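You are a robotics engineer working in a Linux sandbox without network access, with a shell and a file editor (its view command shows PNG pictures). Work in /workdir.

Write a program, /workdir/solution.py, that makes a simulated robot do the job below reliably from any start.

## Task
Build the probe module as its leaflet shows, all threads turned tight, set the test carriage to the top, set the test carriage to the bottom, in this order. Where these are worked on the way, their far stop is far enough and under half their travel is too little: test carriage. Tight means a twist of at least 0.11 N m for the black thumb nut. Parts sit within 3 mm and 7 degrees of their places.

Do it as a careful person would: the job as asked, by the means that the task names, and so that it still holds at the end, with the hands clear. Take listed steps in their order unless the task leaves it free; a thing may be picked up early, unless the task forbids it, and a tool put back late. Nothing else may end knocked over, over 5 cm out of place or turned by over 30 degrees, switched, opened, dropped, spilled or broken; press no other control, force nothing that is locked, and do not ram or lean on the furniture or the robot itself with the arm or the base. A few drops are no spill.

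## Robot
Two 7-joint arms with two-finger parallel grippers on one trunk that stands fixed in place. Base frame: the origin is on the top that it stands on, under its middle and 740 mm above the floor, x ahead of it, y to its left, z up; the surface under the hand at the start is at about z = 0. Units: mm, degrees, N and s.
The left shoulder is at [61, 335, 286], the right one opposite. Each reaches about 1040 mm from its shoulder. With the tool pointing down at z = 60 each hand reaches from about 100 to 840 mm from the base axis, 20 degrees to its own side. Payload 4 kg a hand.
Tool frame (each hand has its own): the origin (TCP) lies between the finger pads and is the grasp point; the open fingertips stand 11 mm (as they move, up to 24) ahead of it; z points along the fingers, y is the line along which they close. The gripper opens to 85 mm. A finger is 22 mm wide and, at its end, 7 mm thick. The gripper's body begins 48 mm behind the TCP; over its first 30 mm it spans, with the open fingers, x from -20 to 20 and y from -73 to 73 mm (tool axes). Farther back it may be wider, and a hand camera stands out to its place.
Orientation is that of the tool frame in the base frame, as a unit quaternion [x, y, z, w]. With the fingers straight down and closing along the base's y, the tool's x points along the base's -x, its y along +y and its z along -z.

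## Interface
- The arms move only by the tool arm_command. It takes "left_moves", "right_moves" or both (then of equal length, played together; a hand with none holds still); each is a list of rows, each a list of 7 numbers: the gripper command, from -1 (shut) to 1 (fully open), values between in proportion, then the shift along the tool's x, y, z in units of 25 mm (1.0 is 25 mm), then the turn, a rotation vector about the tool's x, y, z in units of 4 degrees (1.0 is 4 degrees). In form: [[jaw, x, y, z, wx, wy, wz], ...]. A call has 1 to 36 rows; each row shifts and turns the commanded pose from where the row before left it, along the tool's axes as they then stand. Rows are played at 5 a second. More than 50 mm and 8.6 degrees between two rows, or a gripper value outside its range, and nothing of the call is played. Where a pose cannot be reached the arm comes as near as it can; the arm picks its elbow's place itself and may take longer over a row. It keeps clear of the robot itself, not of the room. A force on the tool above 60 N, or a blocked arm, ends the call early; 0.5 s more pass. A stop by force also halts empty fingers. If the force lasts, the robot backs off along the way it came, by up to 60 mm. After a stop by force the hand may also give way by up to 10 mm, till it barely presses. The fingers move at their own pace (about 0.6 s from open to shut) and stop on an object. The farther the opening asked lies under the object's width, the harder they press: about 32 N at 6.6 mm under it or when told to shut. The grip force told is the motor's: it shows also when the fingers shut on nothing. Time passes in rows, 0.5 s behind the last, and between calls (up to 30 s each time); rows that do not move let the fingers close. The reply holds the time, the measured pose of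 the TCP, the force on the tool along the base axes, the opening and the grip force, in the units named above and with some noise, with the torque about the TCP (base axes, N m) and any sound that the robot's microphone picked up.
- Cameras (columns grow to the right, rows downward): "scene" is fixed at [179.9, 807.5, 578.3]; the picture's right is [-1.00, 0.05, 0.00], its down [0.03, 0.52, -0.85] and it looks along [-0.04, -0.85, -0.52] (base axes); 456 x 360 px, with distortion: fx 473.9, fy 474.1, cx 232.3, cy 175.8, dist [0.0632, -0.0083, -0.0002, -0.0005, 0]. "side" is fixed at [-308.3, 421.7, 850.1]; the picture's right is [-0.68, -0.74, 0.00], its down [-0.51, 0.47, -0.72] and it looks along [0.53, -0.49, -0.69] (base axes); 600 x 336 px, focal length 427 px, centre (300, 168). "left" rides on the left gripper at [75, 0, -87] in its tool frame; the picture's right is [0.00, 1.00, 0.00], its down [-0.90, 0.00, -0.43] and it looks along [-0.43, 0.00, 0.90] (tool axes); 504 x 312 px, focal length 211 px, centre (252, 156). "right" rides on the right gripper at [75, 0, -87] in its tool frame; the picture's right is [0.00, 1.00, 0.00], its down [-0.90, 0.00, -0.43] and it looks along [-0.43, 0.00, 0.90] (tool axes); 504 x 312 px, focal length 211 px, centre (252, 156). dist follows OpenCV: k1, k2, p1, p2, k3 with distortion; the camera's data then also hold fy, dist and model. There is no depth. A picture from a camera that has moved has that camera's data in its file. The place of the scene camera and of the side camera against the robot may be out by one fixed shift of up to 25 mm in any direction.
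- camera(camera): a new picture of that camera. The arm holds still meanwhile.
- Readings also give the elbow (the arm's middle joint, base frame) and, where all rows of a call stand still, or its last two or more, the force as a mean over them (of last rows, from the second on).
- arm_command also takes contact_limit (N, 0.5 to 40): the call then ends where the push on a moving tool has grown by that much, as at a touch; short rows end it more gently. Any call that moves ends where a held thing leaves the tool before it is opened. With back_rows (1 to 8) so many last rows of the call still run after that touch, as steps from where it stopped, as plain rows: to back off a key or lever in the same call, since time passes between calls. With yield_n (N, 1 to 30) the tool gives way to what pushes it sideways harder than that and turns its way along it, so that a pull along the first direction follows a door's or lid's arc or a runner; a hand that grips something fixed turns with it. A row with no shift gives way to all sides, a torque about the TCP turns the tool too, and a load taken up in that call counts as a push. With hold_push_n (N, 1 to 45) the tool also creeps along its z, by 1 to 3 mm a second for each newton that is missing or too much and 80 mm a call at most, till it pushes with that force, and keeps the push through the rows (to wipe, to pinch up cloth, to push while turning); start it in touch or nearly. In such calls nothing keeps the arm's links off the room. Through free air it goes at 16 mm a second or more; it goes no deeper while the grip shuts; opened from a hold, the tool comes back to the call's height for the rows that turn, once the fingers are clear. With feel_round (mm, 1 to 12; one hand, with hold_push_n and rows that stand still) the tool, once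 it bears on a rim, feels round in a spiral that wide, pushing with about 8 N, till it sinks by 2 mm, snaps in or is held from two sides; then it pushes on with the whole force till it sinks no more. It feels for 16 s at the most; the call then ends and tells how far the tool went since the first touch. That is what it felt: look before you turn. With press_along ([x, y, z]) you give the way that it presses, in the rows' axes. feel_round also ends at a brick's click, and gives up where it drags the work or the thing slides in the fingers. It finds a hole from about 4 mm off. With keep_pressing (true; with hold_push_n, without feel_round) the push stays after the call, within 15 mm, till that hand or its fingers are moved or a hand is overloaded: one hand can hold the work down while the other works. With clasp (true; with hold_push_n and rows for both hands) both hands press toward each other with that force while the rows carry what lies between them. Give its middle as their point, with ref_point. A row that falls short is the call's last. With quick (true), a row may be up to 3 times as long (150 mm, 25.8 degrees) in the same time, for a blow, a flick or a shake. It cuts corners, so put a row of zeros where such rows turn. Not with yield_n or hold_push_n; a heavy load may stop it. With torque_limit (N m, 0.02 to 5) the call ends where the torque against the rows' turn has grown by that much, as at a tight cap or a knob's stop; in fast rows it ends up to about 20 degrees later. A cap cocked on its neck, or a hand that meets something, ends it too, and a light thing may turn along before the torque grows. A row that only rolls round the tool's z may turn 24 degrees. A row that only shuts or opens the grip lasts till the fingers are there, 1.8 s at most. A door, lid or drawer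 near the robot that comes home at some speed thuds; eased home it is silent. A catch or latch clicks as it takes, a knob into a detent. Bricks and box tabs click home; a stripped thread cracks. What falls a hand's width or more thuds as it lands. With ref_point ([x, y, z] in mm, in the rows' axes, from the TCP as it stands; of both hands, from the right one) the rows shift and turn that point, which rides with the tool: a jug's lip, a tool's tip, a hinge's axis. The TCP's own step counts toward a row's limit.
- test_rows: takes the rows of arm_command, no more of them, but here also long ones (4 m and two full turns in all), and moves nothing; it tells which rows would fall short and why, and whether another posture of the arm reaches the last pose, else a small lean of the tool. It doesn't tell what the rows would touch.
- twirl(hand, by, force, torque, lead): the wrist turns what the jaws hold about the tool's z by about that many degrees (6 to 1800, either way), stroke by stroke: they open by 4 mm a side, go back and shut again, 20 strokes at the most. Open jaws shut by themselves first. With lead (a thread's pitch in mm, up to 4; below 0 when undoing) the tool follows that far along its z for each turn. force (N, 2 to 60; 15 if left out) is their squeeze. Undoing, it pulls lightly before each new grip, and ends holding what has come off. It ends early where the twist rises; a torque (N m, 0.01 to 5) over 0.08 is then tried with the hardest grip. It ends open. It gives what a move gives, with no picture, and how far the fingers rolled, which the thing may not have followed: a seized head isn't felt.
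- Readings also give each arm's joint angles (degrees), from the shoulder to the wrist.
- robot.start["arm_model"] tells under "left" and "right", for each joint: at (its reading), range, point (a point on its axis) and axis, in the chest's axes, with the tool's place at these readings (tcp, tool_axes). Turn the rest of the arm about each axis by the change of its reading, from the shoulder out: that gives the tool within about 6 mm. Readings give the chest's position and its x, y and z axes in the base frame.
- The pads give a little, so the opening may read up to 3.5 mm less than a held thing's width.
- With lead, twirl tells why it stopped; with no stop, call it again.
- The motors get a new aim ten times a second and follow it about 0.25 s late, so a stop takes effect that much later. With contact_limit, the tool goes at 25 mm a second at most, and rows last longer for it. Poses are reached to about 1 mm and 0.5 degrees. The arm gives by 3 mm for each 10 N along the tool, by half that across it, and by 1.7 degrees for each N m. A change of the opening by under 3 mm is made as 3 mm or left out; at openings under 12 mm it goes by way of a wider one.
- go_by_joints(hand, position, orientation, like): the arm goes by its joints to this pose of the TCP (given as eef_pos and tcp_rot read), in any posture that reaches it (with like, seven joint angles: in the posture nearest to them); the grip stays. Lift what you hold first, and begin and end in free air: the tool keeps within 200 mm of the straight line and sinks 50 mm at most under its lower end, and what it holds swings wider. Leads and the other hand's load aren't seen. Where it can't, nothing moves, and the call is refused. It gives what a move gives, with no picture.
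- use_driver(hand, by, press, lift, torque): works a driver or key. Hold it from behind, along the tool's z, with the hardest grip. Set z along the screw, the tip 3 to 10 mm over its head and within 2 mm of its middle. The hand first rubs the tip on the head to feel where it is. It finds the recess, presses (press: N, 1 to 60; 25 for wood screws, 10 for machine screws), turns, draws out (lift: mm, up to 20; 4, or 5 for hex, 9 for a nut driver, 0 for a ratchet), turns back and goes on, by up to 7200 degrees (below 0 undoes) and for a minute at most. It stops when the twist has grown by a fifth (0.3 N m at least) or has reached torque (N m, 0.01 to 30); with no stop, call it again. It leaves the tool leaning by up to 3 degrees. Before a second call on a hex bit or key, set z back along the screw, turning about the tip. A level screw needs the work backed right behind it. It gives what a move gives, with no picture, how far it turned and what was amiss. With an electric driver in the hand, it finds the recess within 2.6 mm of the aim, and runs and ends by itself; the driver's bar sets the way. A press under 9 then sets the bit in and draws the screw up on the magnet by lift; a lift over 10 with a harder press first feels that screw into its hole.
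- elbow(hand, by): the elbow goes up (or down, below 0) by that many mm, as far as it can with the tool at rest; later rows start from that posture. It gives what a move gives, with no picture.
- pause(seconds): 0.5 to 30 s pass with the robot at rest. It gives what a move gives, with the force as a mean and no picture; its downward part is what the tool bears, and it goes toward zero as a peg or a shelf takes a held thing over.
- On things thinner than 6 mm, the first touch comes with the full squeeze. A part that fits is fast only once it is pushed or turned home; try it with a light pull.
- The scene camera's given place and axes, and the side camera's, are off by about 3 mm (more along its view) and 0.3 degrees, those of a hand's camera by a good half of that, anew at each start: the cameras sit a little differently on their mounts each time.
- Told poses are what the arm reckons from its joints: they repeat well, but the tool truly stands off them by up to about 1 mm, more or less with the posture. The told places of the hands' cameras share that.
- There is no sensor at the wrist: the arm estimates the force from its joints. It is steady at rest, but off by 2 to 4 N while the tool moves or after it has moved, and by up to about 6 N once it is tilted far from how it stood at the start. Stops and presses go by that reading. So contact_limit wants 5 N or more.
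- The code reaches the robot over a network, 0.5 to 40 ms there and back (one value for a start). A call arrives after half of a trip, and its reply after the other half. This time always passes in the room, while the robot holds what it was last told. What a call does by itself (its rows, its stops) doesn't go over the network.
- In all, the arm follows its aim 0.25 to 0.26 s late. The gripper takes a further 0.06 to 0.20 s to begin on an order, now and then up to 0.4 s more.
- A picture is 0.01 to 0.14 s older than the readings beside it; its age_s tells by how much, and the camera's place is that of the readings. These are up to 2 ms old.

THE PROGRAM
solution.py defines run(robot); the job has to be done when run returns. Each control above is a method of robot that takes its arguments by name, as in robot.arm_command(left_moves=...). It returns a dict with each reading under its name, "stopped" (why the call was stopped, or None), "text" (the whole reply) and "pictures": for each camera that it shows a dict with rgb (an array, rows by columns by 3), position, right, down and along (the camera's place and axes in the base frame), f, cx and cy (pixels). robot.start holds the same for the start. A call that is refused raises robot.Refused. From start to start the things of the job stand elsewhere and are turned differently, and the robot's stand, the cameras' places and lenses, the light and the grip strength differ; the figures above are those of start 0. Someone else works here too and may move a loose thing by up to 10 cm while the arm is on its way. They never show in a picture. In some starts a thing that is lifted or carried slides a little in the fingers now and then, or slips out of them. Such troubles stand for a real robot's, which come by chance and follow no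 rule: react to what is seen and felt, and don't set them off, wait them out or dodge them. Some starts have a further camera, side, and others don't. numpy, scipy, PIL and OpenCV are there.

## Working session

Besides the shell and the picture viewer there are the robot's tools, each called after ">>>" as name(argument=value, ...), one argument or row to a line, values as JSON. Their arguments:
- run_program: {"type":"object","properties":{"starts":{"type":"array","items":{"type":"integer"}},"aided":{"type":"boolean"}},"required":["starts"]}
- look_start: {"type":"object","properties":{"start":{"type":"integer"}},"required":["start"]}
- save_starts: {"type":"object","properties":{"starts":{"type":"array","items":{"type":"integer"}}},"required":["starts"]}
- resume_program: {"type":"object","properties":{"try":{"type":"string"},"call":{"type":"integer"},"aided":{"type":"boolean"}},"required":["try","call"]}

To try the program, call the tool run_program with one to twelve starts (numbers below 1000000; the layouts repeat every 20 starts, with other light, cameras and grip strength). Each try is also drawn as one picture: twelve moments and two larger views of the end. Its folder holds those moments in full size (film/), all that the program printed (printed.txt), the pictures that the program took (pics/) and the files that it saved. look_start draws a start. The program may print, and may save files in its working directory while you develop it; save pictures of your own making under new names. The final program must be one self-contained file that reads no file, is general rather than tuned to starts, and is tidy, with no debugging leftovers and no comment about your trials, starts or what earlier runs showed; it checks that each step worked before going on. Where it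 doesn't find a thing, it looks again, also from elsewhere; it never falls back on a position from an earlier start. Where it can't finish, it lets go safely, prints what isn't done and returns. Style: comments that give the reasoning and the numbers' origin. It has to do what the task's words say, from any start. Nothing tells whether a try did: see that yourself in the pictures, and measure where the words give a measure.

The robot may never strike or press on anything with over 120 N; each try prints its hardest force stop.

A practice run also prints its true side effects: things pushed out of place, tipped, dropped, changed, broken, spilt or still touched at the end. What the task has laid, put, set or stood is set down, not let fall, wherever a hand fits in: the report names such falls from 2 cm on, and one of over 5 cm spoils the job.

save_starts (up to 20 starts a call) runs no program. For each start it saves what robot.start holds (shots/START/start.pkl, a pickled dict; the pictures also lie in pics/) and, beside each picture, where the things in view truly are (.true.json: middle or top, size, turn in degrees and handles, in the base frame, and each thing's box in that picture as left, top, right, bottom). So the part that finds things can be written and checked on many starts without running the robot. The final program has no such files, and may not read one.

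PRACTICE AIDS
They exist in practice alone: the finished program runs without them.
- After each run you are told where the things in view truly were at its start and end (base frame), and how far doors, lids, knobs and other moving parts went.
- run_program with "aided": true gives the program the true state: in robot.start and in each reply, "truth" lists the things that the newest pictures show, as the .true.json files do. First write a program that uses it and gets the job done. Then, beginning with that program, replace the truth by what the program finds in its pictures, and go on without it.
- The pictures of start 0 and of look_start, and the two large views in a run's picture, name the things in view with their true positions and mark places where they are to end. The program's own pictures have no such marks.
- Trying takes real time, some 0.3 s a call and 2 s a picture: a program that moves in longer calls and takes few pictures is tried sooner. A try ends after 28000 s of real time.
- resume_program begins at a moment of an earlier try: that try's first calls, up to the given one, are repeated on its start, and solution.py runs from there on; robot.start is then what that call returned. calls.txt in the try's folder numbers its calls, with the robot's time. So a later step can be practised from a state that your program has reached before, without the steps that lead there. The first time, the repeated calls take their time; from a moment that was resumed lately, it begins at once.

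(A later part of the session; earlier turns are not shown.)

```bash
cd /workdir && sed -n 1,460p dev/job.py
```

```text
# ----------------------------------------------------------------------------- ways to take hold

HOVER = STUD_TOP + 14    # the height of a part's underside while it is lined up over the plate


def grasps(part, tipped, lows, pitches, asides):
    """Tool poses that pinch a part so that it can be put down resting `tipped`, each with a cost.

    The fingertips are then at one of the heights `lows`; `asides` shift them across the part.
    """
    kind, body = part.kind, part.shape.solids[0]
    rest, floor = resting(kind, tipped), part.foot
    axis = part.pose @ (body.centre + np.arange(0.25 - body.half[2], body.half[2], 0.5)[:, None] * UP)
    # The turns about the part's axis that leave it the same; for a round one, from that at which the fingers close level.
    turns = np.arange(0, 360.0, min(kind.period, 180) or 15) + (0 if kind.period else bearing(part.pose.R[2]))
    # One that lies may also be taken by its ends, if there is no room beside it; a spring would give.
    yaws = [0, 180, 90, 270] if part.lying and tipped % 180 and kind is not SPRING else [0, 180]
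    for spin, yaw in lattice(turns, yaws) if tipped else lattice([0], turns):
        frame = part.pose.turned(spin) @ rest.inverse    # rides with the part, and is level once it rests so
        by_ends = bool(tipped and yaw % 180)
        centre = rest @ (part.shape.middle if by_ends else body.centre)
        t = fingertip(width(kind, Pose(R=turn(X, 90.0 * by_ends))))
        corners = np.array([[11, 0, t], [-11, 0, t]])
        for pitch in pitches:
            R = pointing(yaw, float(pitch))
            lean, slope = angle(frame.R @ R[:, 2], -UP), abs(UP @ frame.R @ R[:, 1])
            if lean > 66 or slope > (0.7 if part.views else 0.15):
                continue
            for low in lows:
                for aside in asides:
                    p = centre - (t - 10) * R[:, 2] + aside * turn(UP, yaw) @ X
                    p[2] = low - (corners @ R.T)[:, 2].min()
                    tool = frame @ Pose(p, R)
                    tool = tool.shifted(max(0, floor + 1.8 - (tool @ corners)[:, 2].min()) * UP)
                    x, _, z = (tool.inverse @ axis).T
                    held = 0.5 * ((np.abs(x) < 9.5) & (z < t - 1)).sum()    # mm of its length that lie between the pads
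                    if held > 4 or kind is BOARD and part.lying:
                        yield tool, lean / 5 + 10 * slope + abs(aside) / 2 + max(0, 7 - held) + abs(low - lows[0]) / 4 + 8 * by_ends


def back(pose, by):
    return pose @ Pose([0, 0, -by])


def way_out(part, tool, things):
    """The tool poses that take a part away, and the least gap that it and the shut hand have on the way.

    From the module that is straight up; else it is off the ground and back along the fingers. What passes the plate
    closely may hook it and lift the carriage, so the part is first drawn aside if that gives more room.
    """
    load = Thing(part.shape, tool.inverse @ part.pose)
    hand = gripper(round(width(part.kind, load.pose)))
    if part.aloft:
        way = [tool.shifted(max(HOVER - part.foot, 20) * share * UP) for share in (0.5, 1)]
        return way, clearance(hand, along([tool] + way), things).min()
    lifted, best = tool.shifted((17 if part.in_holder else 2) * UP), (None, -np.inf)
    for aside in (np.zeros(3), *(8 * turn(UP, np.arange(0, 360.0, 45)) @ X)):
        way = [back(lifted, by).shifted(aside) for by in (0, 50, 120)]
        gap = hand_gaps(hand, along(way), things, load, -np.inf).min()
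        if gap > best[1] + 0.5:
            best = [lifted] * aside.any().item() + way, gap
        if gap > 5:
            break
    return best


# ----------------------------------------------------------------------------- the job

AWKWARD = 30.0    # a grasp that costs more than this is very flat or very tight
RAISED = 65.0    # the carriage is lifted by this much to get at what lies under it: less than half its travel


class Job:
    def __init__(self, robot):
        if DBG.job: self.__dict__ = DBG.job; return  #dbg
        robot = Spy(robot)  #dbg
        self.link = Link(robot)
        DBG.link = self.link  #dbg
        self.arms = [Arm(self.link, name) for name in ("left", "right")]
        self.bench = Bench([Thing(MAST, Pose())] + [Thing(ARM_FOOT, Pose(arm.chain.shoulder)) for arm in self.arms])
        self.holder_shift = np.zeros(3)    # how far the holder has been slid from its place
        self.tries = []    # the tool poses that have been looked or grasped from in this step
        self.fallen = []    # the parts that have fallen and not been looked for since
        self.checked = []    # those that have been seen to sit in their places

    # ---- getting about

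    def other(self, arm):
        return self.arms[arm is self.arms[0]]

    def back_off(self, arm, things):
        """Gets a hand clear: up or back along its fingers, and once it is above the studs, to wherever there is room."""
        stations, lift = [arm.pose], self.bench.raised if self.bench.stand else 0
        while len(stations) < 8 and hand_gaps(arm.hand, stations[-1:], things, arm.load, LOOSE_TOP)[0] < SPARE:
            here, ways = stations[-1], [UP]
            if hand_gaps(arm.hand, [here], [], arm.load, STUD_TOP + lift)[0] > 5:
                ways += [unit(way) for way in lattice([-1, 0, 1], [-1, 0, 1], [0, 1]) if way[:2].any()]
            if not arm.part or here.p[2] < PLATE + lift:
                ways.append(-here.z)
            ways = [here.way_to(here.shifted(25 * way), 5, 8) for way in ways]
            stations.append(max(ways, key=lambda way: np.minimum(clearance(arm.hand, way, things), SPARE).sum())[-1])
        note('  back off',[p.p.round() for p in stations])  #dbg
        arm.slide(*stations, pace=(15, 8))

    def travel(self, arm, posture, things):
        """Takes an arm to a posture. Its way by the joints is not exactly known, so that has to begin in the clear."""
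        if hand_gaps(arm.hand, [arm.pose], things, arm.load, LOOSE_TOP)[0] < ROOM:
            self.back_off(arm, things)
        things = things + self.other(arm).as_things()
        try:
            travel(arm, posture, things)
        except Refused:
            # The robot wants more room about itself than was reckoned. It has that at the parking place.
            for goal in ([*PARKED[:6], arm.joints[6]], [*PARKED[:6], posture[6]], posture):
                travel(arm, np.array(goal), things)

    def park(self, arm, things):
        if np.abs(arm.joints - PARKED)[:6].max() > 2:
            self.travel(arm, PARKED, things)
        arm.busy = False

    def begin(self, plan, things=None):
        """Takes an arm to the first pose of a plan, with the other one out of its way."""
        arm, things = plan.arm, things or self.bench.things()
        self.park(self.other(arm), things)
        arm.busy = True
        if not arm.part and arm.asked > plan.opening + 20:
            arm.set_opening(plan.opening)
        arm.balked.append(plan.posture)
        self.travel(arm, plan.posture, things)
        if not arm.part:
            arm.asked = plan.opening
        arm.slide(plan.route[0])
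        arm.balked.pop()

    @staticmethod
    def is_at(plan):
        return plan.arm.busy and np.abs(plan.posture - plan.arm.joints).max() < 12

    def tried(self, tool):
        """How often a pose within 45 mm and 21 degrees of this one has been tried in this step."""
        return sum(np.linalg.norm(tool.p - other.p) < 45 and np.trace(tool.R.T @ other.R) > 2.87 for other in self.tries)

    # ---- looking

    def survey(self):
        """Looks the whole bench over from above the height of anything on it."""
        # Nothing is known yet, so the hands stay high and the elbows within 110 mm outside the shoulders.
        unknown = [box(100, 900, -600, 700, 0, 290), box(-400, 900, -600, self.arms[1].chain.shoulder[1] - 110, 0, 1200),
                   box(600, 900, -600, 700, 0, 1200)]
        things = self.bench.fixed + [Thing(Shape([solid], 400), Pose()) for solid in unknown]
        views = [arm.look() for arm in self.arms]
        for arm in self.arms:
            if arm.pose.p[2] < 345:
                arm.slide(arm.pose.shifted((345 - arm.pose.p[2]) * UP))
        for shift in (0, 80):
            for arm in self.arms:
                for x, y, yaw in ((220, 250, -90), (420, 250, -90), (420, 20, -90), (220, 20, -90), (300, 130, 0)):
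                    pose = Pose([x + shift, arm.side * (y + shift), 335], pointing(arm.side * yaw))
                    if plan := cheapest([Option(0, [pose], 85)], [arm], things):
                        self.begin(plan, things)
                        views.append(arm.look())
            if self.bench.find_stand(views):
                return self.bench.update(views, REACHED)
        raise Trouble("the test stand was not found")

    def view_of(self, spot, things, earlier=()):
        """A view of a spot and the ground about it, or None; from elsewhere each time, and well apart from `earlier` views."""
        ground = lattice([-20, 0, 20], [-20, 0, 20], [0]) + [*spot[:2], spot[2] if spot[2] > PLATE else 8]
        ground = ground[np.min([thing.distance(ground) for thing in self.bench.steady], 0) > 3]
        options = []
        for yaw, pitch, distance in lattice(np.arange(0, 360, 30), [0, 20, 40], [210, 240, 280]) if len(ground) else ():
            # The spot is to show 12 degrees above the picture's middle, clear of the fingers.
            R, line = pointing(yaw, pitch), pointing(yaw, pitch + 13)[:, 2]
            camera = ground.mean(0) - distance * line
            hidden = 1 - in_sight(camera, ground, self.bench.steady).mean()
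            alike = sum(max(0, 45 - angle(line, spot - view.camera.p)) for view in earlier)
            tool = Pose(camera - R @ self.arms[0].nominal.p, R)
            options.append(Option(25 * hidden + pitch / 20 + distance / 50 + alike / 3 + 6 * self.tried(tool), [tool], 60))
        plan = cheapest(options, self.arms, things)
        if not plan:
            return None
        note('INSPECT',np.round(spot),plan.arm.name,round(plan.route[0].yaw),round(180-plan.route[0].tilt),round(plan.cost,1))  #dbg
        self.tries += plan.route
        self.begin(plan, things)
        return plan.arm.look()

    def inspect(self, spot, sought=None):
        if view := self.view_of(spot, self.bench.things()):
            self.bench.update([view], square(spot, 170), sought)

    def views_about(self, spot):
        """Views of a spot from up to four sides. Something may stand up anywhere about it."""
        views, shroud = [], Thing(Shape([rod(70, 0, spot[2] + 90)], 15), Pose(spot * [1, 1, 0]))
        for _ in range(4):
            if view := self.view_of(spot, self.bench.things() + [shroud], views):
                views.append(view)
        return views

    def look_under(self, fallen):
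        """Looks for a part that has fallen: it may have come to rest on anything, at any angle."""
        bench = self.bench
        bench.sightings = [part for part in bench.sightings if part is not fallen]
        spot = np.array([*fallen.middle[:2], support(fallen.middle, bench.steady, fallen.middle[2] + 10) + 10])
        if len(views := self.views_about(spot)) > 1:
            bench.find_fallen(fallen.kind, views, spot)
        # The spring and the board are held so lightly that it may have knocked them out.
        if bench.carriage.distance(spot) < 70 and bench.wanted(COVER):
            self.checked = [part for part in self.checked if part.kind not in (SPRING, BOARD)]

    def look_again(self, part):
        if part.traced:
            self.look_under(part)
        else:
            self.inspect(part.middle, part.kind)

    def locate(self, kind):
        """A likely sighting of a kind. Hints are followed up by turns with a search under the plate and from the hand outward."""
        bench = self.bench
        for again in (False, True):
            hand = max(self.arms, key=lambda arm: arm.busy).pose.p * [1, 1, 0]
            spots = sorted(lattice(np.arange(110, 600, 200), np.arange(-330, 400, 170), [0]), key=lambda spot: np.linalg.norm(spot - hand))
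            spots = [*bench.stand @ np.array([[-35.0, 0, 0], [45, 0, 0]]), *spots]
            followed, searched = [], 0
            while searched < len(spots):
                hints = sorted((part for part in bench.sightings if part.kind is kind), key=lambda part: -part.score)
                if bench.best(kind) and bench.best(kind).score > LIKELY:
                    return bench.best(kind)
                hints = [part.middle for part in hints if sum(np.linalg.norm(part.middle - spot) < 25 for spot in followed) < 2]
                if hints and len(followed) <= searched:
                    followed.append(hints[0])
                    self.inspect(hints[0], kind)
                else:
                    self.inspect(spots[searched], kind)
                    searched += 1
            if not again and bench.raised < 10:
                self.move_carriage(RAISED)
        raise Lost(f"the {kind.name} was not found")

    # ---- taking a part

    def place_options(self, kind, grip, x):
        """Ways to bring a part that is held like this home: a pose beside the plate, one above the seat, and the seat.

        Views from the first two give the plate's depth.
        """
        for yaw, side in lattice(np.arange(0, 360, kind.period or 15), [-1, 1]):
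            home = self.bench.carriage.pose @ Pose([x, 0, kind.seat], turn(UP, yaw)) @ grip.inverse
            above = home.shifted((HOVER - kind.seat) * UP)
            beside = above.shifted(side * (48 + width(kind) / 2) * self.bench.stand.R[:, 1])
            yield Option(abs(wrap(home.yaw - self.bench.stand.yaw, 180)) / 30, [beside, above, home], round(width(kind)) + 7)

    def plan_place(self, arm, kind, grip, x, things):
        return cheapest(self.place_options(kind, grip, x), [arm], things)

    def plan_aside(self, arm, kind, grip, tipped, things, near, count, further=None):
        """A way to rest a part that is held like this on a free spot of the bench, one of so many about a point."""
        if kind is BOARD and not tipped:
            homes = [holder.pose.turned(yaw) @ grip.inverse for holder in things if holder.shape is HOLDER.shape for yaw in (0, 180)]
            return cheapest([Option(0, [down.shifted(90 * UP), down], 46) for down in homes], [arm], things)
        spots = self.bench.stand @ lattice(np.arange(-160, 41, 40), np.arange(-200, 181, 40), [0])
        spots = spots[spots[:, 0] > 140]
        room = np.min([thing.distance(spots + z * UP) for thing in things for z in (10, 45)], 0) - kind.shape.radius
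        merit = np.linalg.norm(spots - near * [1, 1, 0], axis=1) / 100 + np.maximum(70 - room, 0) / 8
        opening, options = min(round(width(kind, grip)) + 14, 85), []
        # A part that sits deeper in the fingers than planned is let go a millimetre or two above the bench.
        spin = bearing(grip.R[2])    # about the part's axis, so that the hand is on its upper side if it is laid down
        held = resting(kind, tipped) @ grip.turned(spin - wrap(spin, min(kind.period, 180) or 1)).inverse
        held = held.shifted(np.clip(1.5 - hand_gaps(gripper(opening), [held], [])[0], 0, 4) * UP)
        for i in [i for i in np.argsort(merit) if room[i] > 25][:count]:
            for yaw in np.arange(0, 360.0, 30):
                down = Pose(spots[i], turn(UP, yaw)) @ held
                options.append(Option(merit[i], [down.shifted(90 * UP), down], opening))
        return cheapest(options, [arm], things, further if tipped else None)

    def plan_pick(self, part, x):
        """How to take a part for its seat at x, and how it is to rest if it must be put down first (else None).

        With no x, it is only to be put elsewhere.
        """
        kind, things = part.kind, self.bench.things(part)
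        # A part that touches something may go on brushing it.
        least_gap = 0 if part.aloft else min(clearance(part.shape, [part.pose.shifted(2 * UP)], things)[0], 2) - 1

        def attempt(tipped, ways, onward):
            options = [Option(cost + extra + 10 * self.tried(tool), [back(tool, 120), back(tool, 50), tool],
                              min(round(width(kind, tool.inverse @ part.pose)) + room, 85))
                       for tool, cost in ways for room, extra in ((14, 0), (7, 3))]
            known = {}

            def further(arm, plan):
                grip = plan.route[-1].inverse @ part.pose
                shown = max(in_sight(tool @ arm.mount.p, part.pose @ part.shape.skin, things).mean() for tool in plan.route[:2])
                shut = clearance(gripper(round(width(kind, grip))), plan.route[-1:], things)[0]
                if shut < 0 or shown < 0.6 and not part.aloft or (gap := way_out(part, plan.route[-1], things)[1]) < least_gap:
                    return np.inf
                # Grips that differ by a turn of the part that leaves it the same are put down in the same way.
                key = (arm, *np.round(grip.p), *np.round(grip.z, 1))
                if key not in known:
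                    known[key] = onward(arm, grip)
                return 6 * (1 - shown) + 2 * max(3 - shut, 0) + 3 * max(3 - gap, 0) + known[key].cost / 2 if known[key] else np.inf

            return cheapest(options, self.arms, things, further)

        if x is not None and self.bench.raised < 10:
            pitches = range(-45, 46, 15) if kind.period > 90 else range(-30, 31, 15)
            ways = grasps(part, 0, (kind.low, kind.low + 2.5, kind.low + 8), pitches, (0, -4, 4))
            if plan := attempt(0, ways, lambda arm, grip: self.plan_place(arm, kind, grip, x, things)):
                return plan, None
        if part.in_holder:
            return None, None
        # A hand can right a part by a quarter turn at most. One that is upside down, or lies the wrong way, is laid down first.
        for tipped in (0, *kind.rests[:1], 180)[:1 + (part.pose.tilt > 20) + (part.pose.tilt > 120)]:
            lows = sorted({max(1.8, kind.low + by) for by in (8, 0, -8, -16)}, key=lambda low: abs(low - kind.low))
            lows = [1.8, 5, 8 if part.aloft else -2] if tipped else lows
            ways = grasps(part, tipped, lows, (0, 15, 25, 30, 35, 45, -15, -30, -45, -55, -60, -65), (0, -6, 6))
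            if plan := attempt(tipped, ways, lambda arm, grip: self.plan_aside(arm, kind, grip, tipped, things, part.middle, 8)):
                return plan, tipped
        return None, None

    def fetch(self, kind, x):
        """Takes a part of this kind so that it can be brought home; gives that arm, or None if it is found to be there."""
        bench, seen, looks, stuck = self.bench, [], 0, 0
        for _ in range(16):
            if bench.seated_at(kind, x):
                return None
            part = self.locate(kind)
            if part.lying and not part.traced and (views := self.views_about(part.middle)):
                bench.trace(kind, views, part.middle)
                seen = []
                continue
            if bench.raised > 10 and not bench.by_carriage(part):
                self.move_carriage(0)
            plan, tipped = self.plan_pick(part, x)
            note('PLAN',kind.name,part.middle.round(1),round(part.pose.tilt),round(part.pose.yaw),round(part.score,2),*((plan.arm.name,'yaw',round(plan.route[-1].yaw),'lean',round(180-plan.route[-1].tilt),'open',plan.opening,'cost',round(plan.cost,1),'tipped',tipped,plan.posture.round()) if plan else ['none']),true(kind.name,part.middle))  #dbg
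            if not plan and stuck > 7:
                break
            if not plan or plan.cost > AWKWARD and stuck < 2:
                # It may only have been seen badly, so it is looked at again before room is made.
                stuck += 1
                if stuck % 2 == 0:
                    self.make_room(part, stuck // 2)
                self.look_again(part)
                seen = []
                continue
            if not (seen and self.is_at(plan)):
                self.begin(plan)
                seen, looks = [plan.arm.look()], looks + 1
                # The grasp is planned anew with this view. But each view may favour another, so the third is kept to.
                if looks % 3:
                    bench.update(seen, square(part.middle, 120), kind)
                    continue
            taken, seen, looks = self.pick(part, plan, seen), [], 0
            if taken and tipped is None:
                return plan.arm
            if taken:
                self.set_aside(plan.arm, tipped)
                if bench.raised > 10:
                    self.move_carriage(0)
        raise Trouble(f"the {kind.name} could not be taken")

    def make_room(self, part, attempt):
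        """Gets out of a hand's way what may hinder it at a part: by turns the carriage, and the nearest loose thing."""
        bench = self.bench
        with suppress(Blocked):
            if part.in_holder and attempt % 2:
                self.clear_holder(part)
            elif bench.by_carriage(part) and attempt % 2:
                self.move_carriage(RAISED if bench.raised < 10 else 0)
            else:
                self.clear_about(part.middle, part)

    def clear_about(self, spot, *but):
        """Puts the loose thing that stands nearest to a spot elsewhere, unless it is somebody else's."""
        near = [part for part in self.bench.loose if part.kind is not STRANGER and part not in but
                and 3 < part.distance(spot) < 60 and not part.in_holder]
        for part in sorted(near, key=lambda part: part.distance(spot)):
            note('CLEAR',part.kind.name,part.middle.round())  #dbg
            if part.kind is HOLDER:
                shifts = 30 * turn(UP, np.arange(0, 360.0, 30)) @ X
                return self.slide_holder(sorted(shifts, key=lambda shift: -part.distance(spot - shift))[:4])
            if self.move_aside(part):
                break
        return None

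    def move_aside(self, part):
        """Has a go at putting a part elsewhere; tells whether there was a way to."""
        plan, tipped = self.plan_pick(part, None)
        if plan:
            self.begin(plan)
            if self.pick(part, plan, [plan.arm.look()]):
                self.set_aside(plan.arm, tipped)
        return bool(plan)

    def take_hold(self, part, plan, views):
        """Shuts the fingers on a part after a second look from nearer; tells whether it is between them."""
        arm, bench, kind = plan.arm, self.bench, part.kind
        far, near, tool = plan.route[:3]
        others, grip = bench.things(part), tool.inverse @ part.pose
        self.tries.append(tool)
        arm.asked = plan.opening
        arm.slide(far, near)
        views = views + [arm.look()]
        there = bench.confirm(part, views)
        tool = part.pose @ grip.inverse
        if there and np.trace(tool.R.T @ near.R) < 0:
            # It lies the other way round than was thought.
            arm.slide(far)
            return False
        if not there or hand_gaps(arm.hand, [tool], others)[0] < -0.5:
            arm.slide(far)
            self.look_again(part)
            return False
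        arm.slide(back(tool, 45))
        if arm.feel_to((tool, 5)) and np.linalg.norm(arm.pose.p - tool.p) > 2.5:
            raise Trouble(f"the fingers met something on their way to the {kind.name}")
        if kind is BOARD and part.foot < 1 and part.lying:
            # Its edges are only 2 mm over the bench, so the fingertips go right down.
            arm.press(6)
        # Shutting centres the part between the fingers.
        grip.p[[0, 2]] = (arm.pose.inverse @ part.pose).p[[0, 2]]
        arm.set_opening(0)
        note('  shut',arm.opening,arm.reading('gripper_force'),(arm.pose.p-tool.p).round(1),arm.force)  #dbg
        bench.sightings = [other for other in bench.sightings if not other.overlaps(part)]
        if not -4 < arm.opening - width(kind, grip) < 2.5:
            arm.set_opening(min(max(plan.opening, arm.opening + 8), 85))
            arm.slide(near, far, pace=(15, 8))
            self.look_again(part)
            return False
        arm.grip = grip
        self.tries.pop()
        return True

    def pick(self, part, plan, views):
        """Takes a part and lifts it clear; tells whether it is in the hand."""
        if not self.take_hold(part, plan, views):
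            return False
        arm, grip, others = plan.arm, plan.arm.grip, self.bench.things(part)
        arm.part, tool = part, arm.aim
        # The part still stands on the bench, so its height is known, and one view tells where it is across the pads.
        view = arm.look()
        self.see_load(arm,View({'rgb':view.rgb,'f':view.f,'cx':view.centre[0]+.5,'cy':view.centre[1]+.5},view.camera,view.own),view.tool)  #dbg
        seen = refine(Thing(part.shape, view.tool @ grip), [view], others, [2, 0.2, 0.01, 0.01, 0.01, 0.01], view.tool.R, 2.4)
        arm.grip = view.tool.inverse @ seen
        note('  grip',(arm.grip.p-grip.p).round(1))  #dbg
        *near, far = way_out(part, tool, others)[0]
        note('  way out',len(near),(far.p-tool.p).round(),round(way_out(part, tool, others)[1],1))  #dbg
        if not part.aloft:
            arm.slide(*near, pace=(8, 8))
        elif arm.feel_to((near[0], 4), limit=12):
            # It is jammed; a pull would only lift the carriage.
            self.let_go(arm, plan.opening)
            raise Dropped(part)
        arm.slide(far)
        if not (part.aloft or self.bench.by_carriage(part)): self.see_load(arm)  #dbg
        if part.aloft or self.bench.by_carriage(part):
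            self.mind_carriage([self.see_load(arm)])
        return True
```

```bash
cd /workdir && sed -n 461,920p dev/job.py
```

```text
    def slide_holder(self, shifts):
        """Slides the holder along the bench by one of these shifts; the earlier ones are preferred."""
        bench, holder = self.bench, self.locate(HOLDER)
        load = [part for part in bench.loose if part.kind is BOARD and holder.distance(part.middle) < 12]
        things = bench.things(holder, *load)
        options = []
        for rank, shift in enumerate(shifts):
            room = clearance(holder.shape, along([holder.pose, holder.pose.shifted(shift)]), things)
            if room.min() > min(room[0], 4) - 0.5:
                for tool, cost in grasps(holder, 0, [HOLDER.low], range(-45, 46, 15), [0]):
                    route = [back(tool, 120), back(tool, 50), tool, tool.shifted(shift), back(tool.shifted(shift), 60)]
                    options.append(Option(cost + 3 * np.sqrt(rank), route, 50))
        plan = cheapest(options, self.arms, things)
        if not plan:
            raise Blocked("the holder cannot be moved")
        arm, shift = plan.arm, plan.route[3].p - plan.route[2].p
        note('HOLDER',holder.pose.p.round(),shift,arm.name,round(plan.cost,1))  #dbg
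        self.begin(plan)
        if self.take_hold(holder, plan, [arm.look()]):
            before = arm.pose.p
            arm.feel_to((arm.aim.shifted(shift + 0.5 * UP), 4), limit=10)
            shift = (arm.pose.p - before) * [1, 1, 0]
            for part in (holder, *load):
                part.pose = part.pose.shifted(shift)
            bench.sightings.append(holder)
            self.holder_shift = self.holder_shift + shift
            arm.ease()
            arm.set_opening(plan.opening)
            arm.slide(back(arm.aim, 60), pace=(15, 8))

    def clear_holder(self, board):
        """Slides the holder to where a hand has room to take the board straight from above."""
        things = [thing for thing in self.bench.things(board) if thing.shape is not HOLDER.shape]
        tools = [tool for tool, _ in grasps(board, 0, [BOARD.low], [0], [0])]
        shifts = lattice(np.arange(-120, 121, 10), np.arange(-120, 121, 10), [0])
        room = np.max([clearance(gripper(50), [tool.shifted(shift + z * UP) for shift in shifts for z in (0, 40, 80)], things)
                       .reshape(-1, 3).min(1) for tool in tools], 0)
        self.slide_holder(sorted(shifts[(room > 10) & shifts.any(1)], key=np.linalg.norm)[:40])

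    def see_load(self, arm, v=None, t=None):
        """A view past the load."""
        view = v or arm.look()
        if v: view.tool = t  #dbg
        load = Thing(arm.part.shape, view.tool @ arm.grip)
        out = []  #dbg
        for sp in ([3,.3,.01,.01,.01,.01],[3,.3,3,.01,4,.01]):  #dbg
            p = refine(load,[view],[],sp,view.tool.R); d = view.tool.inverse @ p  #dbg
            out += [(d.p-arm.grip.p).round(1),Rotation.from_matrix(d.R@arm.grip.R.T).as_rotvec(degrees=True)[1].round(1),match(Thing(load.shape,p),[view])[0].round(2)]  #dbg
        note('  in hand',match(load,[view])[0].round(2),*out,'w',arm.opening,'true',[((np.array(t[0])-load.middle)@view.tool.R,t[1]) for t in true(arm.part.kind.name,load.middle)])  #dbg
        keep('hand',dict(call=DBG.calls,kind=arm.part.kind.name,grip=(arm.grip.p,arm.grip.R),tool=(view.tool.p,view.tool.R),camera=(view.camera.p,view.camera.R),opening=arm.opening,true=true(arm.part.kind.name,load.middle)))  #dbg
        view.own.append(load)
        return view

    # ---- putting a part down

    def let_go(self, arm, opening):
        part, arm.part = arm.part, None
        part.pose = arm.pose @ arm.grip
        arm.ease()
        arm.set_opening(opening)
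        return part

    def set_aside(self, arm, tipped=0):
        """Stands the load on a free spot of the bench, which is looked at first; if need be far off, or on another side."""
        kind = arm.part.kind

        def dead_end(_, plan):
            """Unless the part is stood upright, a hand must be able to turn it on from where it is left."""
            part = Part(kind, plan.route[-1] @ arm.grip, traced=True)
            onward, rest = self.plan_pick(part, next(x for its, x in STEPS if its is kind))
            return 0 if onward and (rest or 0) < part.pose.tilt - 45 else 30

        for looked in range(4):
            plans = (self.plan_aside(arm, kind, arm.grip, rest, self.bench.things(), arm.part.middle, count, dead_end)
                     for rest in dict.fromkeys((tipped, 0, *kind.rests)) for count in (8, 60))
            if not (plan := next(filter(None, plans), None)):
                break
            above, down = plan.route
            note('ASIDE',down.p.round(),round(down.yaw),round(180-down.tilt),plan.posture.round())  #dbg
            if looked and self.is_at(plan):
                arm.slide(above, down.shifted(15 * UP), pace=(20, 8))
                arm.feel_to((down.shifted(3 * UP), 4), (down.shifted(-6 * UP), 1), limit=5)
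                note('  down',(arm.pose.p-down.p).round(1),arm.force)  #dbg
                self.let_go(arm, plan.opening)
                rest = down @ arm.grip
                self.bench.sightings.append(Part(kind, rest.shifted(-Thing(kind.shape, rest).foot * UP), SURE, traced=True))
                return arm.slide(down.shifted(30 * UP), above, pace=(15, 8))
            self.begin(plan)
            self.bench.update([self.see_load(arm)], square((down @ arm.grip).p, 120))
        raise Trouble(f"there is no free spot for the {kind.name}")

    def mind_carriage(self, views):
        if self.bench.follow_carriage(views):
            raise Trouble("the carriage has been shifted")

    def sight_stand(self, views, moved=False):
        """Fits the carriage to views from this posture; they share the arm's small errors, which so drop out.

        If it has just been moved from here, only its height is in doubt.
        """
        bench = self.bench
        self.mind_carriage(views)
        spread, search = ([0.3, 0.3, 4], 9) if moved else ([1.1, 1.1, 0.7], 1.6)
        before = bench.carriage.pose  #dbg
        bench.move_carriage(refine(bench.carriage, views, bench.things(bench.carriage), [*spread, 0.01, 0.01, 0.2], search=search))
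        note('  stand',(bench.carriage.pose.p-before.p).round(1),bench.carriage.pose.p.round(1),round(bench.carriage.pose.yaw,2),match(bench.carriage,views,bench.things(bench.carriage))[0].round(2))  #dbg

    def insert(self, arm, home):
        """Lowers the load toward its seat, feeling for the way in where it catches; tells whether it got there."""
        kind = arm.part.kind
        mouth = kind.mouth - kind.seat

        def excess():
            return arm.pose.p[2] - home.p[2]

        def up(by):
            return Pose([*arm.aim.p[:2], home.p[2] + by], home.R)

        arm.feel_to((up(mouth + 3), 5), (up(mouth - 3), 1.5), (up(2), 4), (up(-2), 1.2))
        note('  insert',(arm.pose.p-home.p).round(1),arm.force)  #dbg
        slack = 5 if kind is WHEEL else 2.2
        if excess() > slack:
            # A chamfer often takes it in by itself.
            arm.press(7, rows=10)
            note('  nudge',(arm.pose.p-home.p).round(1),arm.force)  #dbg
        for _ in range(2):
            if excess() > slack:
                arm.press(9, rows=3, feel_round=2 if kind is BOARD else 4)
                note('  feel',(arm.pose.p-home.p).round(1),arm.force)  #dbg
                arm.ease()
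        # The pads hold a little over 20 N by friction.
        arm.press(min(kind.push, 15))
        note('  press',(arm.pose.p-home.p).round(1),arm.force)  #dbg
        # It may have slid down in the fingers; 3 mm past the mouth it stays in when let go, and is then checked by eye.
        # The board also goes all the way down beside its slot, 4.9 mm off.
        return excess() < min(mouth - 3, 8) and np.linalg.norm((arm.pose.p - home.p)[:2]) < (2.5 if kind is BOARD else 6)

    def place(self, arm, x):
        """Brings the load to its seat; if it will not go in, it is set aside."""
        bench, kind = self.bench, arm.part.kind
        for _ in range(3):
            plan = self.plan_place(arm, kind, arm.grip, x, bench.things())
            if not plan:
                break
            note('PLACE',kind.name,'yaw',round(plan.route[2].yaw),'cost',round(plan.cost,1),plan.posture.round())  #dbg
            self.begin(plan)
            views = [self.see_load(arm)]
            arm.slide(plan.route[1])
            views.append(self.see_load(arm))
            before = bench.carriage.pose
            self.sight_stand(views)
            _, above, home = [bench.carriage.pose @ before.inverse @ pose for pose in plan.route]
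            arm.slide(above)
            if not self.insert(arm, home):
                arm.ease()
                arm.slide(Pose([*arm.pose.p[:2], above.p[2]], above.R), pace=(10, 8))
                continue
            bench.seat(self.let_go(arm, plan.opening), x)
            return arm.slide(Pose([*arm.pose.p[:2], above.p[2]], arm.aim.R), pace=(15, 8))
        self.set_aside(arm)
        raise Trouble(f"the {kind.name} would not go into its place")

    def press_home(self, part, excess):
        """Pushes a part the last of its way with the shut fingertips."""
        options = []
        for yaw in np.arange(0, 360.0, 15):
            touch = Pose(part.top + (fingertip(0) + 1) * UP, pointing(yaw))
            options.append(Option(0, [touch.shifted(max(HOVER - part.top[2], excess + 15) * UP), touch], 0))
        plan = cheapest(options, self.arms, self.bench.things(part))
        if not plan:
            raise Trouble(f"the fingers cannot get at the {part.kind.name}")
        arm, (above, touch) = plan.arm, plan.route
        self.begin(plan)
        arm.set_opening(0)
        arm.slide(touch.shifted((excess + 8) * UP), pace=(20, 8))
        arm.feel_to((touch.shifted(-3 * UP), 1.5))
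        note('  touch',(arm.pose.p-touch.p).round(1),arm.force)  #dbg
        arm.press(max(part.kind.push, 20), rows=8)
        note('  pressed',(arm.pose.p-touch.p).round(1),arm.force)  #dbg
        arm.ease()
        arm.slide(above, pace=(15, 8))

    def excess(self, part):
        """Looks at a part on the plate from the side: by how many mm does it stand too high? None if it is not there."""
        bench, options = self.bench, []
        spot, mount = part.middle, self.arms[0].nominal
        for side, yaw, pitch in lattice([-120, -105, -90, -75, -60, 60, 75, 90, 105, 120], np.arange(0, 360, 30), [0, 25]):
            # From 45 degrees above, a millimetre of height makes most of a pixel.
            eye, R = spot + 150 * (bench.stand.R @ turn(UP, side) @ X + UP), pointing(yaw, pitch)
            right, down, depth = (spot - eye) @ R @ mount.R
            if abs(right) < 0.9 * depth and -0.5 * depth < down < 0.15 * depth:
                best = 115 if part.kind is BOARD else 90    # from right beside it, the board would be seen edge-on
                tool = Pose(eye - R @ mount.p, R)
                options.append(Option(abs(abs(side) - best) / 10 + 6 * self.tried(tool), [tool], 36))
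        plan = cheapest(options, self.arms, bench.things())
        if not plan:
            raise Trouble(f"there is no view of the {part.kind.name}")
        self.tries += plan.route
        self.begin(plan)
        view = plan.arm.look()
        bench.follow_carriage([view])
        others = bench.things(part)
        # One view leaves the distance open, but that is the same for the part as for the plate.
        carriage = refine(bench.carriage, [view], bench.things(bench.carriage), [1.1, 1.1, 0.3, 0.01, 0.01, 0.1], search=1.6)
        seen = Thing(part.shape, carriage @ bench.carriage.pose.inverse @ part.pose)
        shifts = lattice([-0.7, 0, 0.7], [0], np.arange(-2.5, 24, 0.5))
        # Upright edges tell nothing of the height, so each edge counts by how far it moves when the part is raised.
        edges = view.outline(seen, others)
        weights = np.abs((unit(view.project(edges.points + UP) - edges.pixels) * edges.normals).sum(1))
        scores = view.agreement(edges, shifts) @ weights / max(weights.sum(), 15) if len(weights) else np.zeros(len(shifts))
        keep('check',dict(call=DBG.calls,kind=part.kind.name,pose=(seen.pose.p,seen.pose.R),camera=(view.camera.p,view.camera.R)))  #dbg
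        # Rings along a part, such as the spring's coils, repeat; the seat is given the benefit of the doubt.
        best = (scores * np.where(shifts[:, 2] < 2, 1, 0.85)).argmax()
        seen.pose = seen.pose.shifted(shifts[best])
        score = scores[best] * (0.3 + 0.7 * paint_share(seen, [Cues(view, bench.steady)], others))
        note('CHECK',part.kind.name,shifts[best],round(scores[best],2),round(score,2),'else',shifts[(scores*(shifts[:,2]>2.9)).argmax()],(scores*(shifts[:,2]>2.9)).max().round(2),(carriage.p-bench.carriage.pose.p).round(1),plan.arm.name,round(plan.route[0].yaw),part.middle.round(1),true(part.kind.name,part.middle))  #dbg
        return shifts[best, 2] if score > HINT else None

    def check(self, part):
        """Makes sure that a part that has been put in sits in its place; one that stands proud is pressed down first."""
        excess = self.excess(part)
        if excess is None or excess > 2:
            excess = self.excess(part)
        if excess is not None and excess > 2 and part.kind is not NUT:
            self.press_home(part, excess)
            excess = self.excess(part)
        if excess is None:
            self.bench.seated.remove(part)
            raise Dropped(part)
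        if excess > 2:
            # A nut that stands proud is turned again; any other part is loose again.
            part.pose, part.score = part.pose.shifted(excess * UP), SURE
            if part.kind is not NUT:
                self.bench.seated.remove(part)
                self.bench.sightings.append(part)
            raise Trouble(f"the {part.kind.name} does not sit in its place")
        self.checked.append(part)

    def tighten(self, nut, x):
        """Screws a nut down onto the cover, stroke by stroke, till it is tight."""
        bench, options = self.bench, []
        rise = (NUT.low + fingertip(width(NUT))) * UP
        to_go = nut.pose.p[2] - bench.raised - NUT_TIGHT
        for yaw, sweep in lattice(np.arange(0, 360, 15), [180, 120]):
            grip = Pose(nut.pose.p + rise, pointing(yaw))
            route = [grip.shifted(19 * UP - 1.5 * x * bench.stand.R[:, 0]), grip.shifted(19 * UP), grip]
            route += [grip.shifted(-to_go * UP).turned(a) for a in np.linspace(0, sweep, 5)[1:]]
            options.append(Option(1500 / sweep, route, 27))
        plan = cheapest(options, self.arms, bench.things(nut))
        if not plan:
            raise Trouble("there is no room to turn the thumb nut")
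        arm, (_, above, grip, *_, end) = plan.arm, plan.route
        note('TIGHTEN',arm.name,round(grip.yaw),round(end.yaw),round(plan.cost,1),plan.posture.round())  #dbg
        self.begin(plan)
        views = [arm.look()]
        arm.slide(above)
        self.sight_stand(views + [arm.look()])
        grip = Pose(nut.pose.p + rise, grip.R)
        if arm.feel_to((grip, 5)) and arm.pose.p[2] > grip.p[2] + 2.5:
            raise Trouble("the fingers met something on their way to the thumb nut")

        def rolled(pose):
            return wrap(grip.yaw - pose.yaw - 150) + 150

        def roll(pose, by):
            return [pose.turned(a) for a in np.linspace(0, by, int(abs(by) / 23.5) + 2)]

        def stroke(by, **limit):
            """Shuts, turns, opens and turns back; tells whether the turn was stopped, and how far it went."""
            arm.asked = 0
            # A first row that stands still lasts till the fingers are shut or open. The hand then bears down a little,
            # or it would lift the carriage by the nut.
            stopped = arm.play([arm.aim] + roll(arm.aim.shifted(-1.5 * UP), by), **limit)
            if arm.opening < width(NUT) - 5:
                raise Trouble("the thumb nut is not between the fingers")
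            advance = max(rolled(arm.pose), 10) / 360 * THREAD_PITCH
            nut.pose = nut.pose.shifted(-np.clip(to_go, 0, advance) * UP)
            note('  stroke',round(to_go-advance,2),(arm.pose.p-nut.pose.p-rise).round(1),round(rolled(arm.pose)),arm.opening,arm.force,arm.reading('moment'))  #dbg
            arm.asked = plan.opening
            arm.play(roll(arm.aim, -rolled(arm.aim)) + [Pose(nut.pose.p + rise, grip.R)], rest=0)
            if to_go < .5 and TRACE_NUT: arm.look(); note('    nut',true('nut',nut.middle))  #dbg
            return bool(stopped), advance

        # The wrist's torque reading wanders by 0.15 N m, so the nut is taken to be down once three strokes have been
        # stopped by a rise of 0.3 N m, or else once it has been given two turns more than it should need.
        stops = 0
        while stops < 3 and to_go > -2 * THREAD_PITCH:
            stopped, advance = stroke(rolled(end), **({"torque_limit": 0.3} if to_go < THREAD_PITCH / 2 else {}))
            stops, to_go = stops + stopped, to_go - advance
        # The last stroke goes on till the pads slip on the nut: that takes 0.14 N m with a grip of 22 N, 0.25 with 39 N.
        stroke(rolled(end))
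        arm.slide(above, pace=(15, 8))

    @property
    def to_build(self):
        return [(kind, x) for kind, x in STEPS if not self.checked or self.bench.seated_at(kind, x) not in self.checked]

    def build_on(self):
        """The next step of the leaflet, from wherever it has got to. What has fallen onto the module goes first."""
        bench = self.bench
        in_the_way = [part.kind for part in bench.loose if part.aloft]
        if COVER in in_the_way and self.to_build[0][0] is not COVER:
            if not self.move_aside(bench.best(COVER)):
                raise Trouble("the cover cannot be taken off the module")
            return
        kind, x = min(self.to_build, key=lambda step: step[0] not in in_the_way or step[0] is COVER)
        if arm := self.fetch(kind, x):
            self.place(arm, x)
        part = bench.seated_at(kind, x)
        if kind is NUT:
            self.tighten(part, x)
        elif kind.push > 15:
            self.press_home(part, 2)
        self.check(part)
        self.tries.clear()
        self.return_holder()

    def return_holder(self):
        """Slides the holder back as far as there is room, if it has been moved by much: within 50 mm it counts as in place."""
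        for _ in range(3):
            off = np.linalg.norm(self.holder_shift)
            if off > 35:
                with suppress(Blocked):
                    self.slide_holder([self.holder_shift * (left / off - 1) for left in (0, 10, 20, 30)])

    # ---- the carriage

    def plan_carriage(self, heights):
        """A way to take the carriage by its handle, and to go to these heights with it."""
        bench, options = self.bench, []
        bare = Thing(Shape(CARRIAGE.solids[:-1], 2.5), bench.carriage.pose)
        for yaw, lean, outward in lattice([90, -90], [10, 20, 30, 45], [0, 7, 14, 20]):
            # The fingers close across the handle, and lean away from the module.
            R = bench.stand.R @ pointing(yaw, lean * np.sign(yaw))
            tool = Pose(bench.carriage.pose @ (HANDLE - outward * Y) - (fingertip(15) - 9) * R[:, 2], R)
            ends = [tool.shifted((height - bench.raised) * UP) for height in (max(heights), heights[-1])]
            route = [back(tool, 110), back(tool, 50), tool, *ends, back(ends[-1], 110)]
            for opening in (32, 24):
                gap = clearance(gripper(opening), along(route[:3]), [bare] + bench.seated).min()
                if gap > 2:
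                    options.append(Option(lean / 15 + outward / 4 + max(0, 10 - gap) + (opening < 30), route, opening))
        return cheapest(options, self.arms, bench.things(bench.carriage, *bench.seated))

    def move_carriage(self, *heights):
        """Takes the carriage by its handle to each of these heights in turn; it is eased against the stops at the ends."""
        bench, handle = self.bench, self.bench.stand @ HANDLE
        for attempt in range(4):
            if plan := self.plan_carriage(heights):
                break
            # What is in the way may only have been seen badly.
            if attempt == 2:
                self.clear_about(handle)
            self.inspect(handle)
        else:
            raise Blocked("there is no way to the carriage's handle")
        arm, before = plan.arm, bench.carriage.pose
        note('CARRIAGE',heights,arm.name,round(plan.route[2].yaw),round(180-plan.route[2].tilt),(before.inverse@plan.route[2]).p.round(1),plan.opening,round(plan.cost,1),plan.posture.round())  #dbg
        self.begin(plan)
        views = [arm.look()]
        arm.slide(plan.route[1])
        self.sight_stand(views + [arm.look()])
        tool = bench.carriage.pose @ before.inverse @ plan.route[2]
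        arm.slide(back(tool, 30))
        if arm.feel_to((tool, 5)) and np.linalg.norm(arm.pose.p - tool.p) > 3:
            raise Trouble("the fingers met something on their way to the handle")
        arm.set_opening(0)
        note('  shut',arm.opening,(arm.pose.p-tool.p).round(1),arm.force)  #dbg
        reached = []
        if 11 < arm.opening < 18:
            below = arm.pose.p[2] - bench.raised
            for height in heights:
                goal, beyond = Pose([*tool.p[:2], below + height], tool.R), {0: -UP, TRAVEL: UP}.get(height, 0 * UP)
                # After a touch the hand gives way and takes the carriage along, so a stop is not felt for:
                # the hand is sent 4 mm past it, which presses with about 13 N.
                if not arm.feel_to((goal.shifted(-6 * beyond), 5), limit=15):
                    arm.play(arm.aim.way_to(goal.shifted(4 * beyond), 2, 8), rest=5)
                bench.move_carriage(bench.carriage.pose.shifted((np.clip(arm.pose.p[2] - below, 0, TRAVEL) - bench.raised) * UP))
                note('  moved',round(bench.raised,1),round(arm.pose.p[2]-below,1),arm.force,arm.opening)  #dbg
                arm.look(); note('  truth',true('carriage'))  #dbg
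                reached.append(abs(bench.raised - height) < 3)
        arm.set_opening(plan.opening)
        arm.slide(back(arm.aim, 50), pace=(15, 8))
        views = [arm.look()]
        arm.slide(back(arm.aim, 60))
        self.sight_stand(views + [arm.look()], moved=True)
        note('  truth',true('carriage'))  #dbg
        if not (reached and all(reached) and abs(bench.raised - heights[-1]) < (3.5 if heights[-1] else 2.2)):
            self.inspect(handle)
            raise Trouble("the carriage did not go where it should")

    # ---- the whole

    def recover(self):
        """After trouble: gets the hands clear and empty, and finds what has fallen."""
        for arm in self.arms:
            if arm.busy:
                if not arm.part and arm.asked == 0:
                    arm.set_opening(min(arm.opening + 10, 85))
                if self.bench.stand:
                    self.bench.follow_carriage([arm.look()])
                self.back_off(arm, self.bench.things() if self.bench.stand else [])
            if arm.part:
                self.set_aside(arm)
        while self.fallen:
            self.look_under(self.fallen[0])
            self.fallen.pop(0)

    def persist(self, step):
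        """Tries a step till it goes without trouble, up to eight times."""
        why = None
        for _ in range(8):
            try:
                if why:
                    self.recover()
                return step()
            except Lost:
                raise
            except Trouble as trouble:
                why = str(trouble)
                if isinstance(trouble, Dropped):
                    self.fallen.append(trouble.part)
            note('TROUBLE',why); DBG.troubles+=1  #dbg
            if DBG.troubles>MAX_TROUBLES: raise Lost('practice: '+why)  #dbg
        raise Trouble(why)

    def finish(self):
        self.fallen.clear()
        self.recover()
        for arm in self.arms:
            if self.bench.stand:
                self.park(arm, self.bench.things())


def run(robot):
    restore(robot)  #dbg
    job = Job(robot)
    try:
        if job.bench.stand: job.survey = lambda: None  #dbg
        job.persist(job.survey)
        # A step is done over if a falling part may have undone it.
        for _ in range(2 * len(STEPS)):
            if job.to_build:
                save(job)  #dbg
                job.persist(job.build_on)
        if job.to_build:
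            raise Trouble("parts kept coming out again")
        save(job)  #dbg
        job.persist(lambda: job.move_carriage(TRAVEL, 0))
    except Trouble as trouble:
        left = [f"the {kind.name}" for kind, _ in job.to_build] + ["the carriage's run to the top and the bottom"]
        print(f"Stopped, because {trouble}. Not done: {', '.join(left)}.")
    try:
        job.persist(job.finish)
    except Trouble as trouble:
        print(f"The hands are not clear, because {trouble}.")
    note('END',len(job.to_build))  #dbg
```

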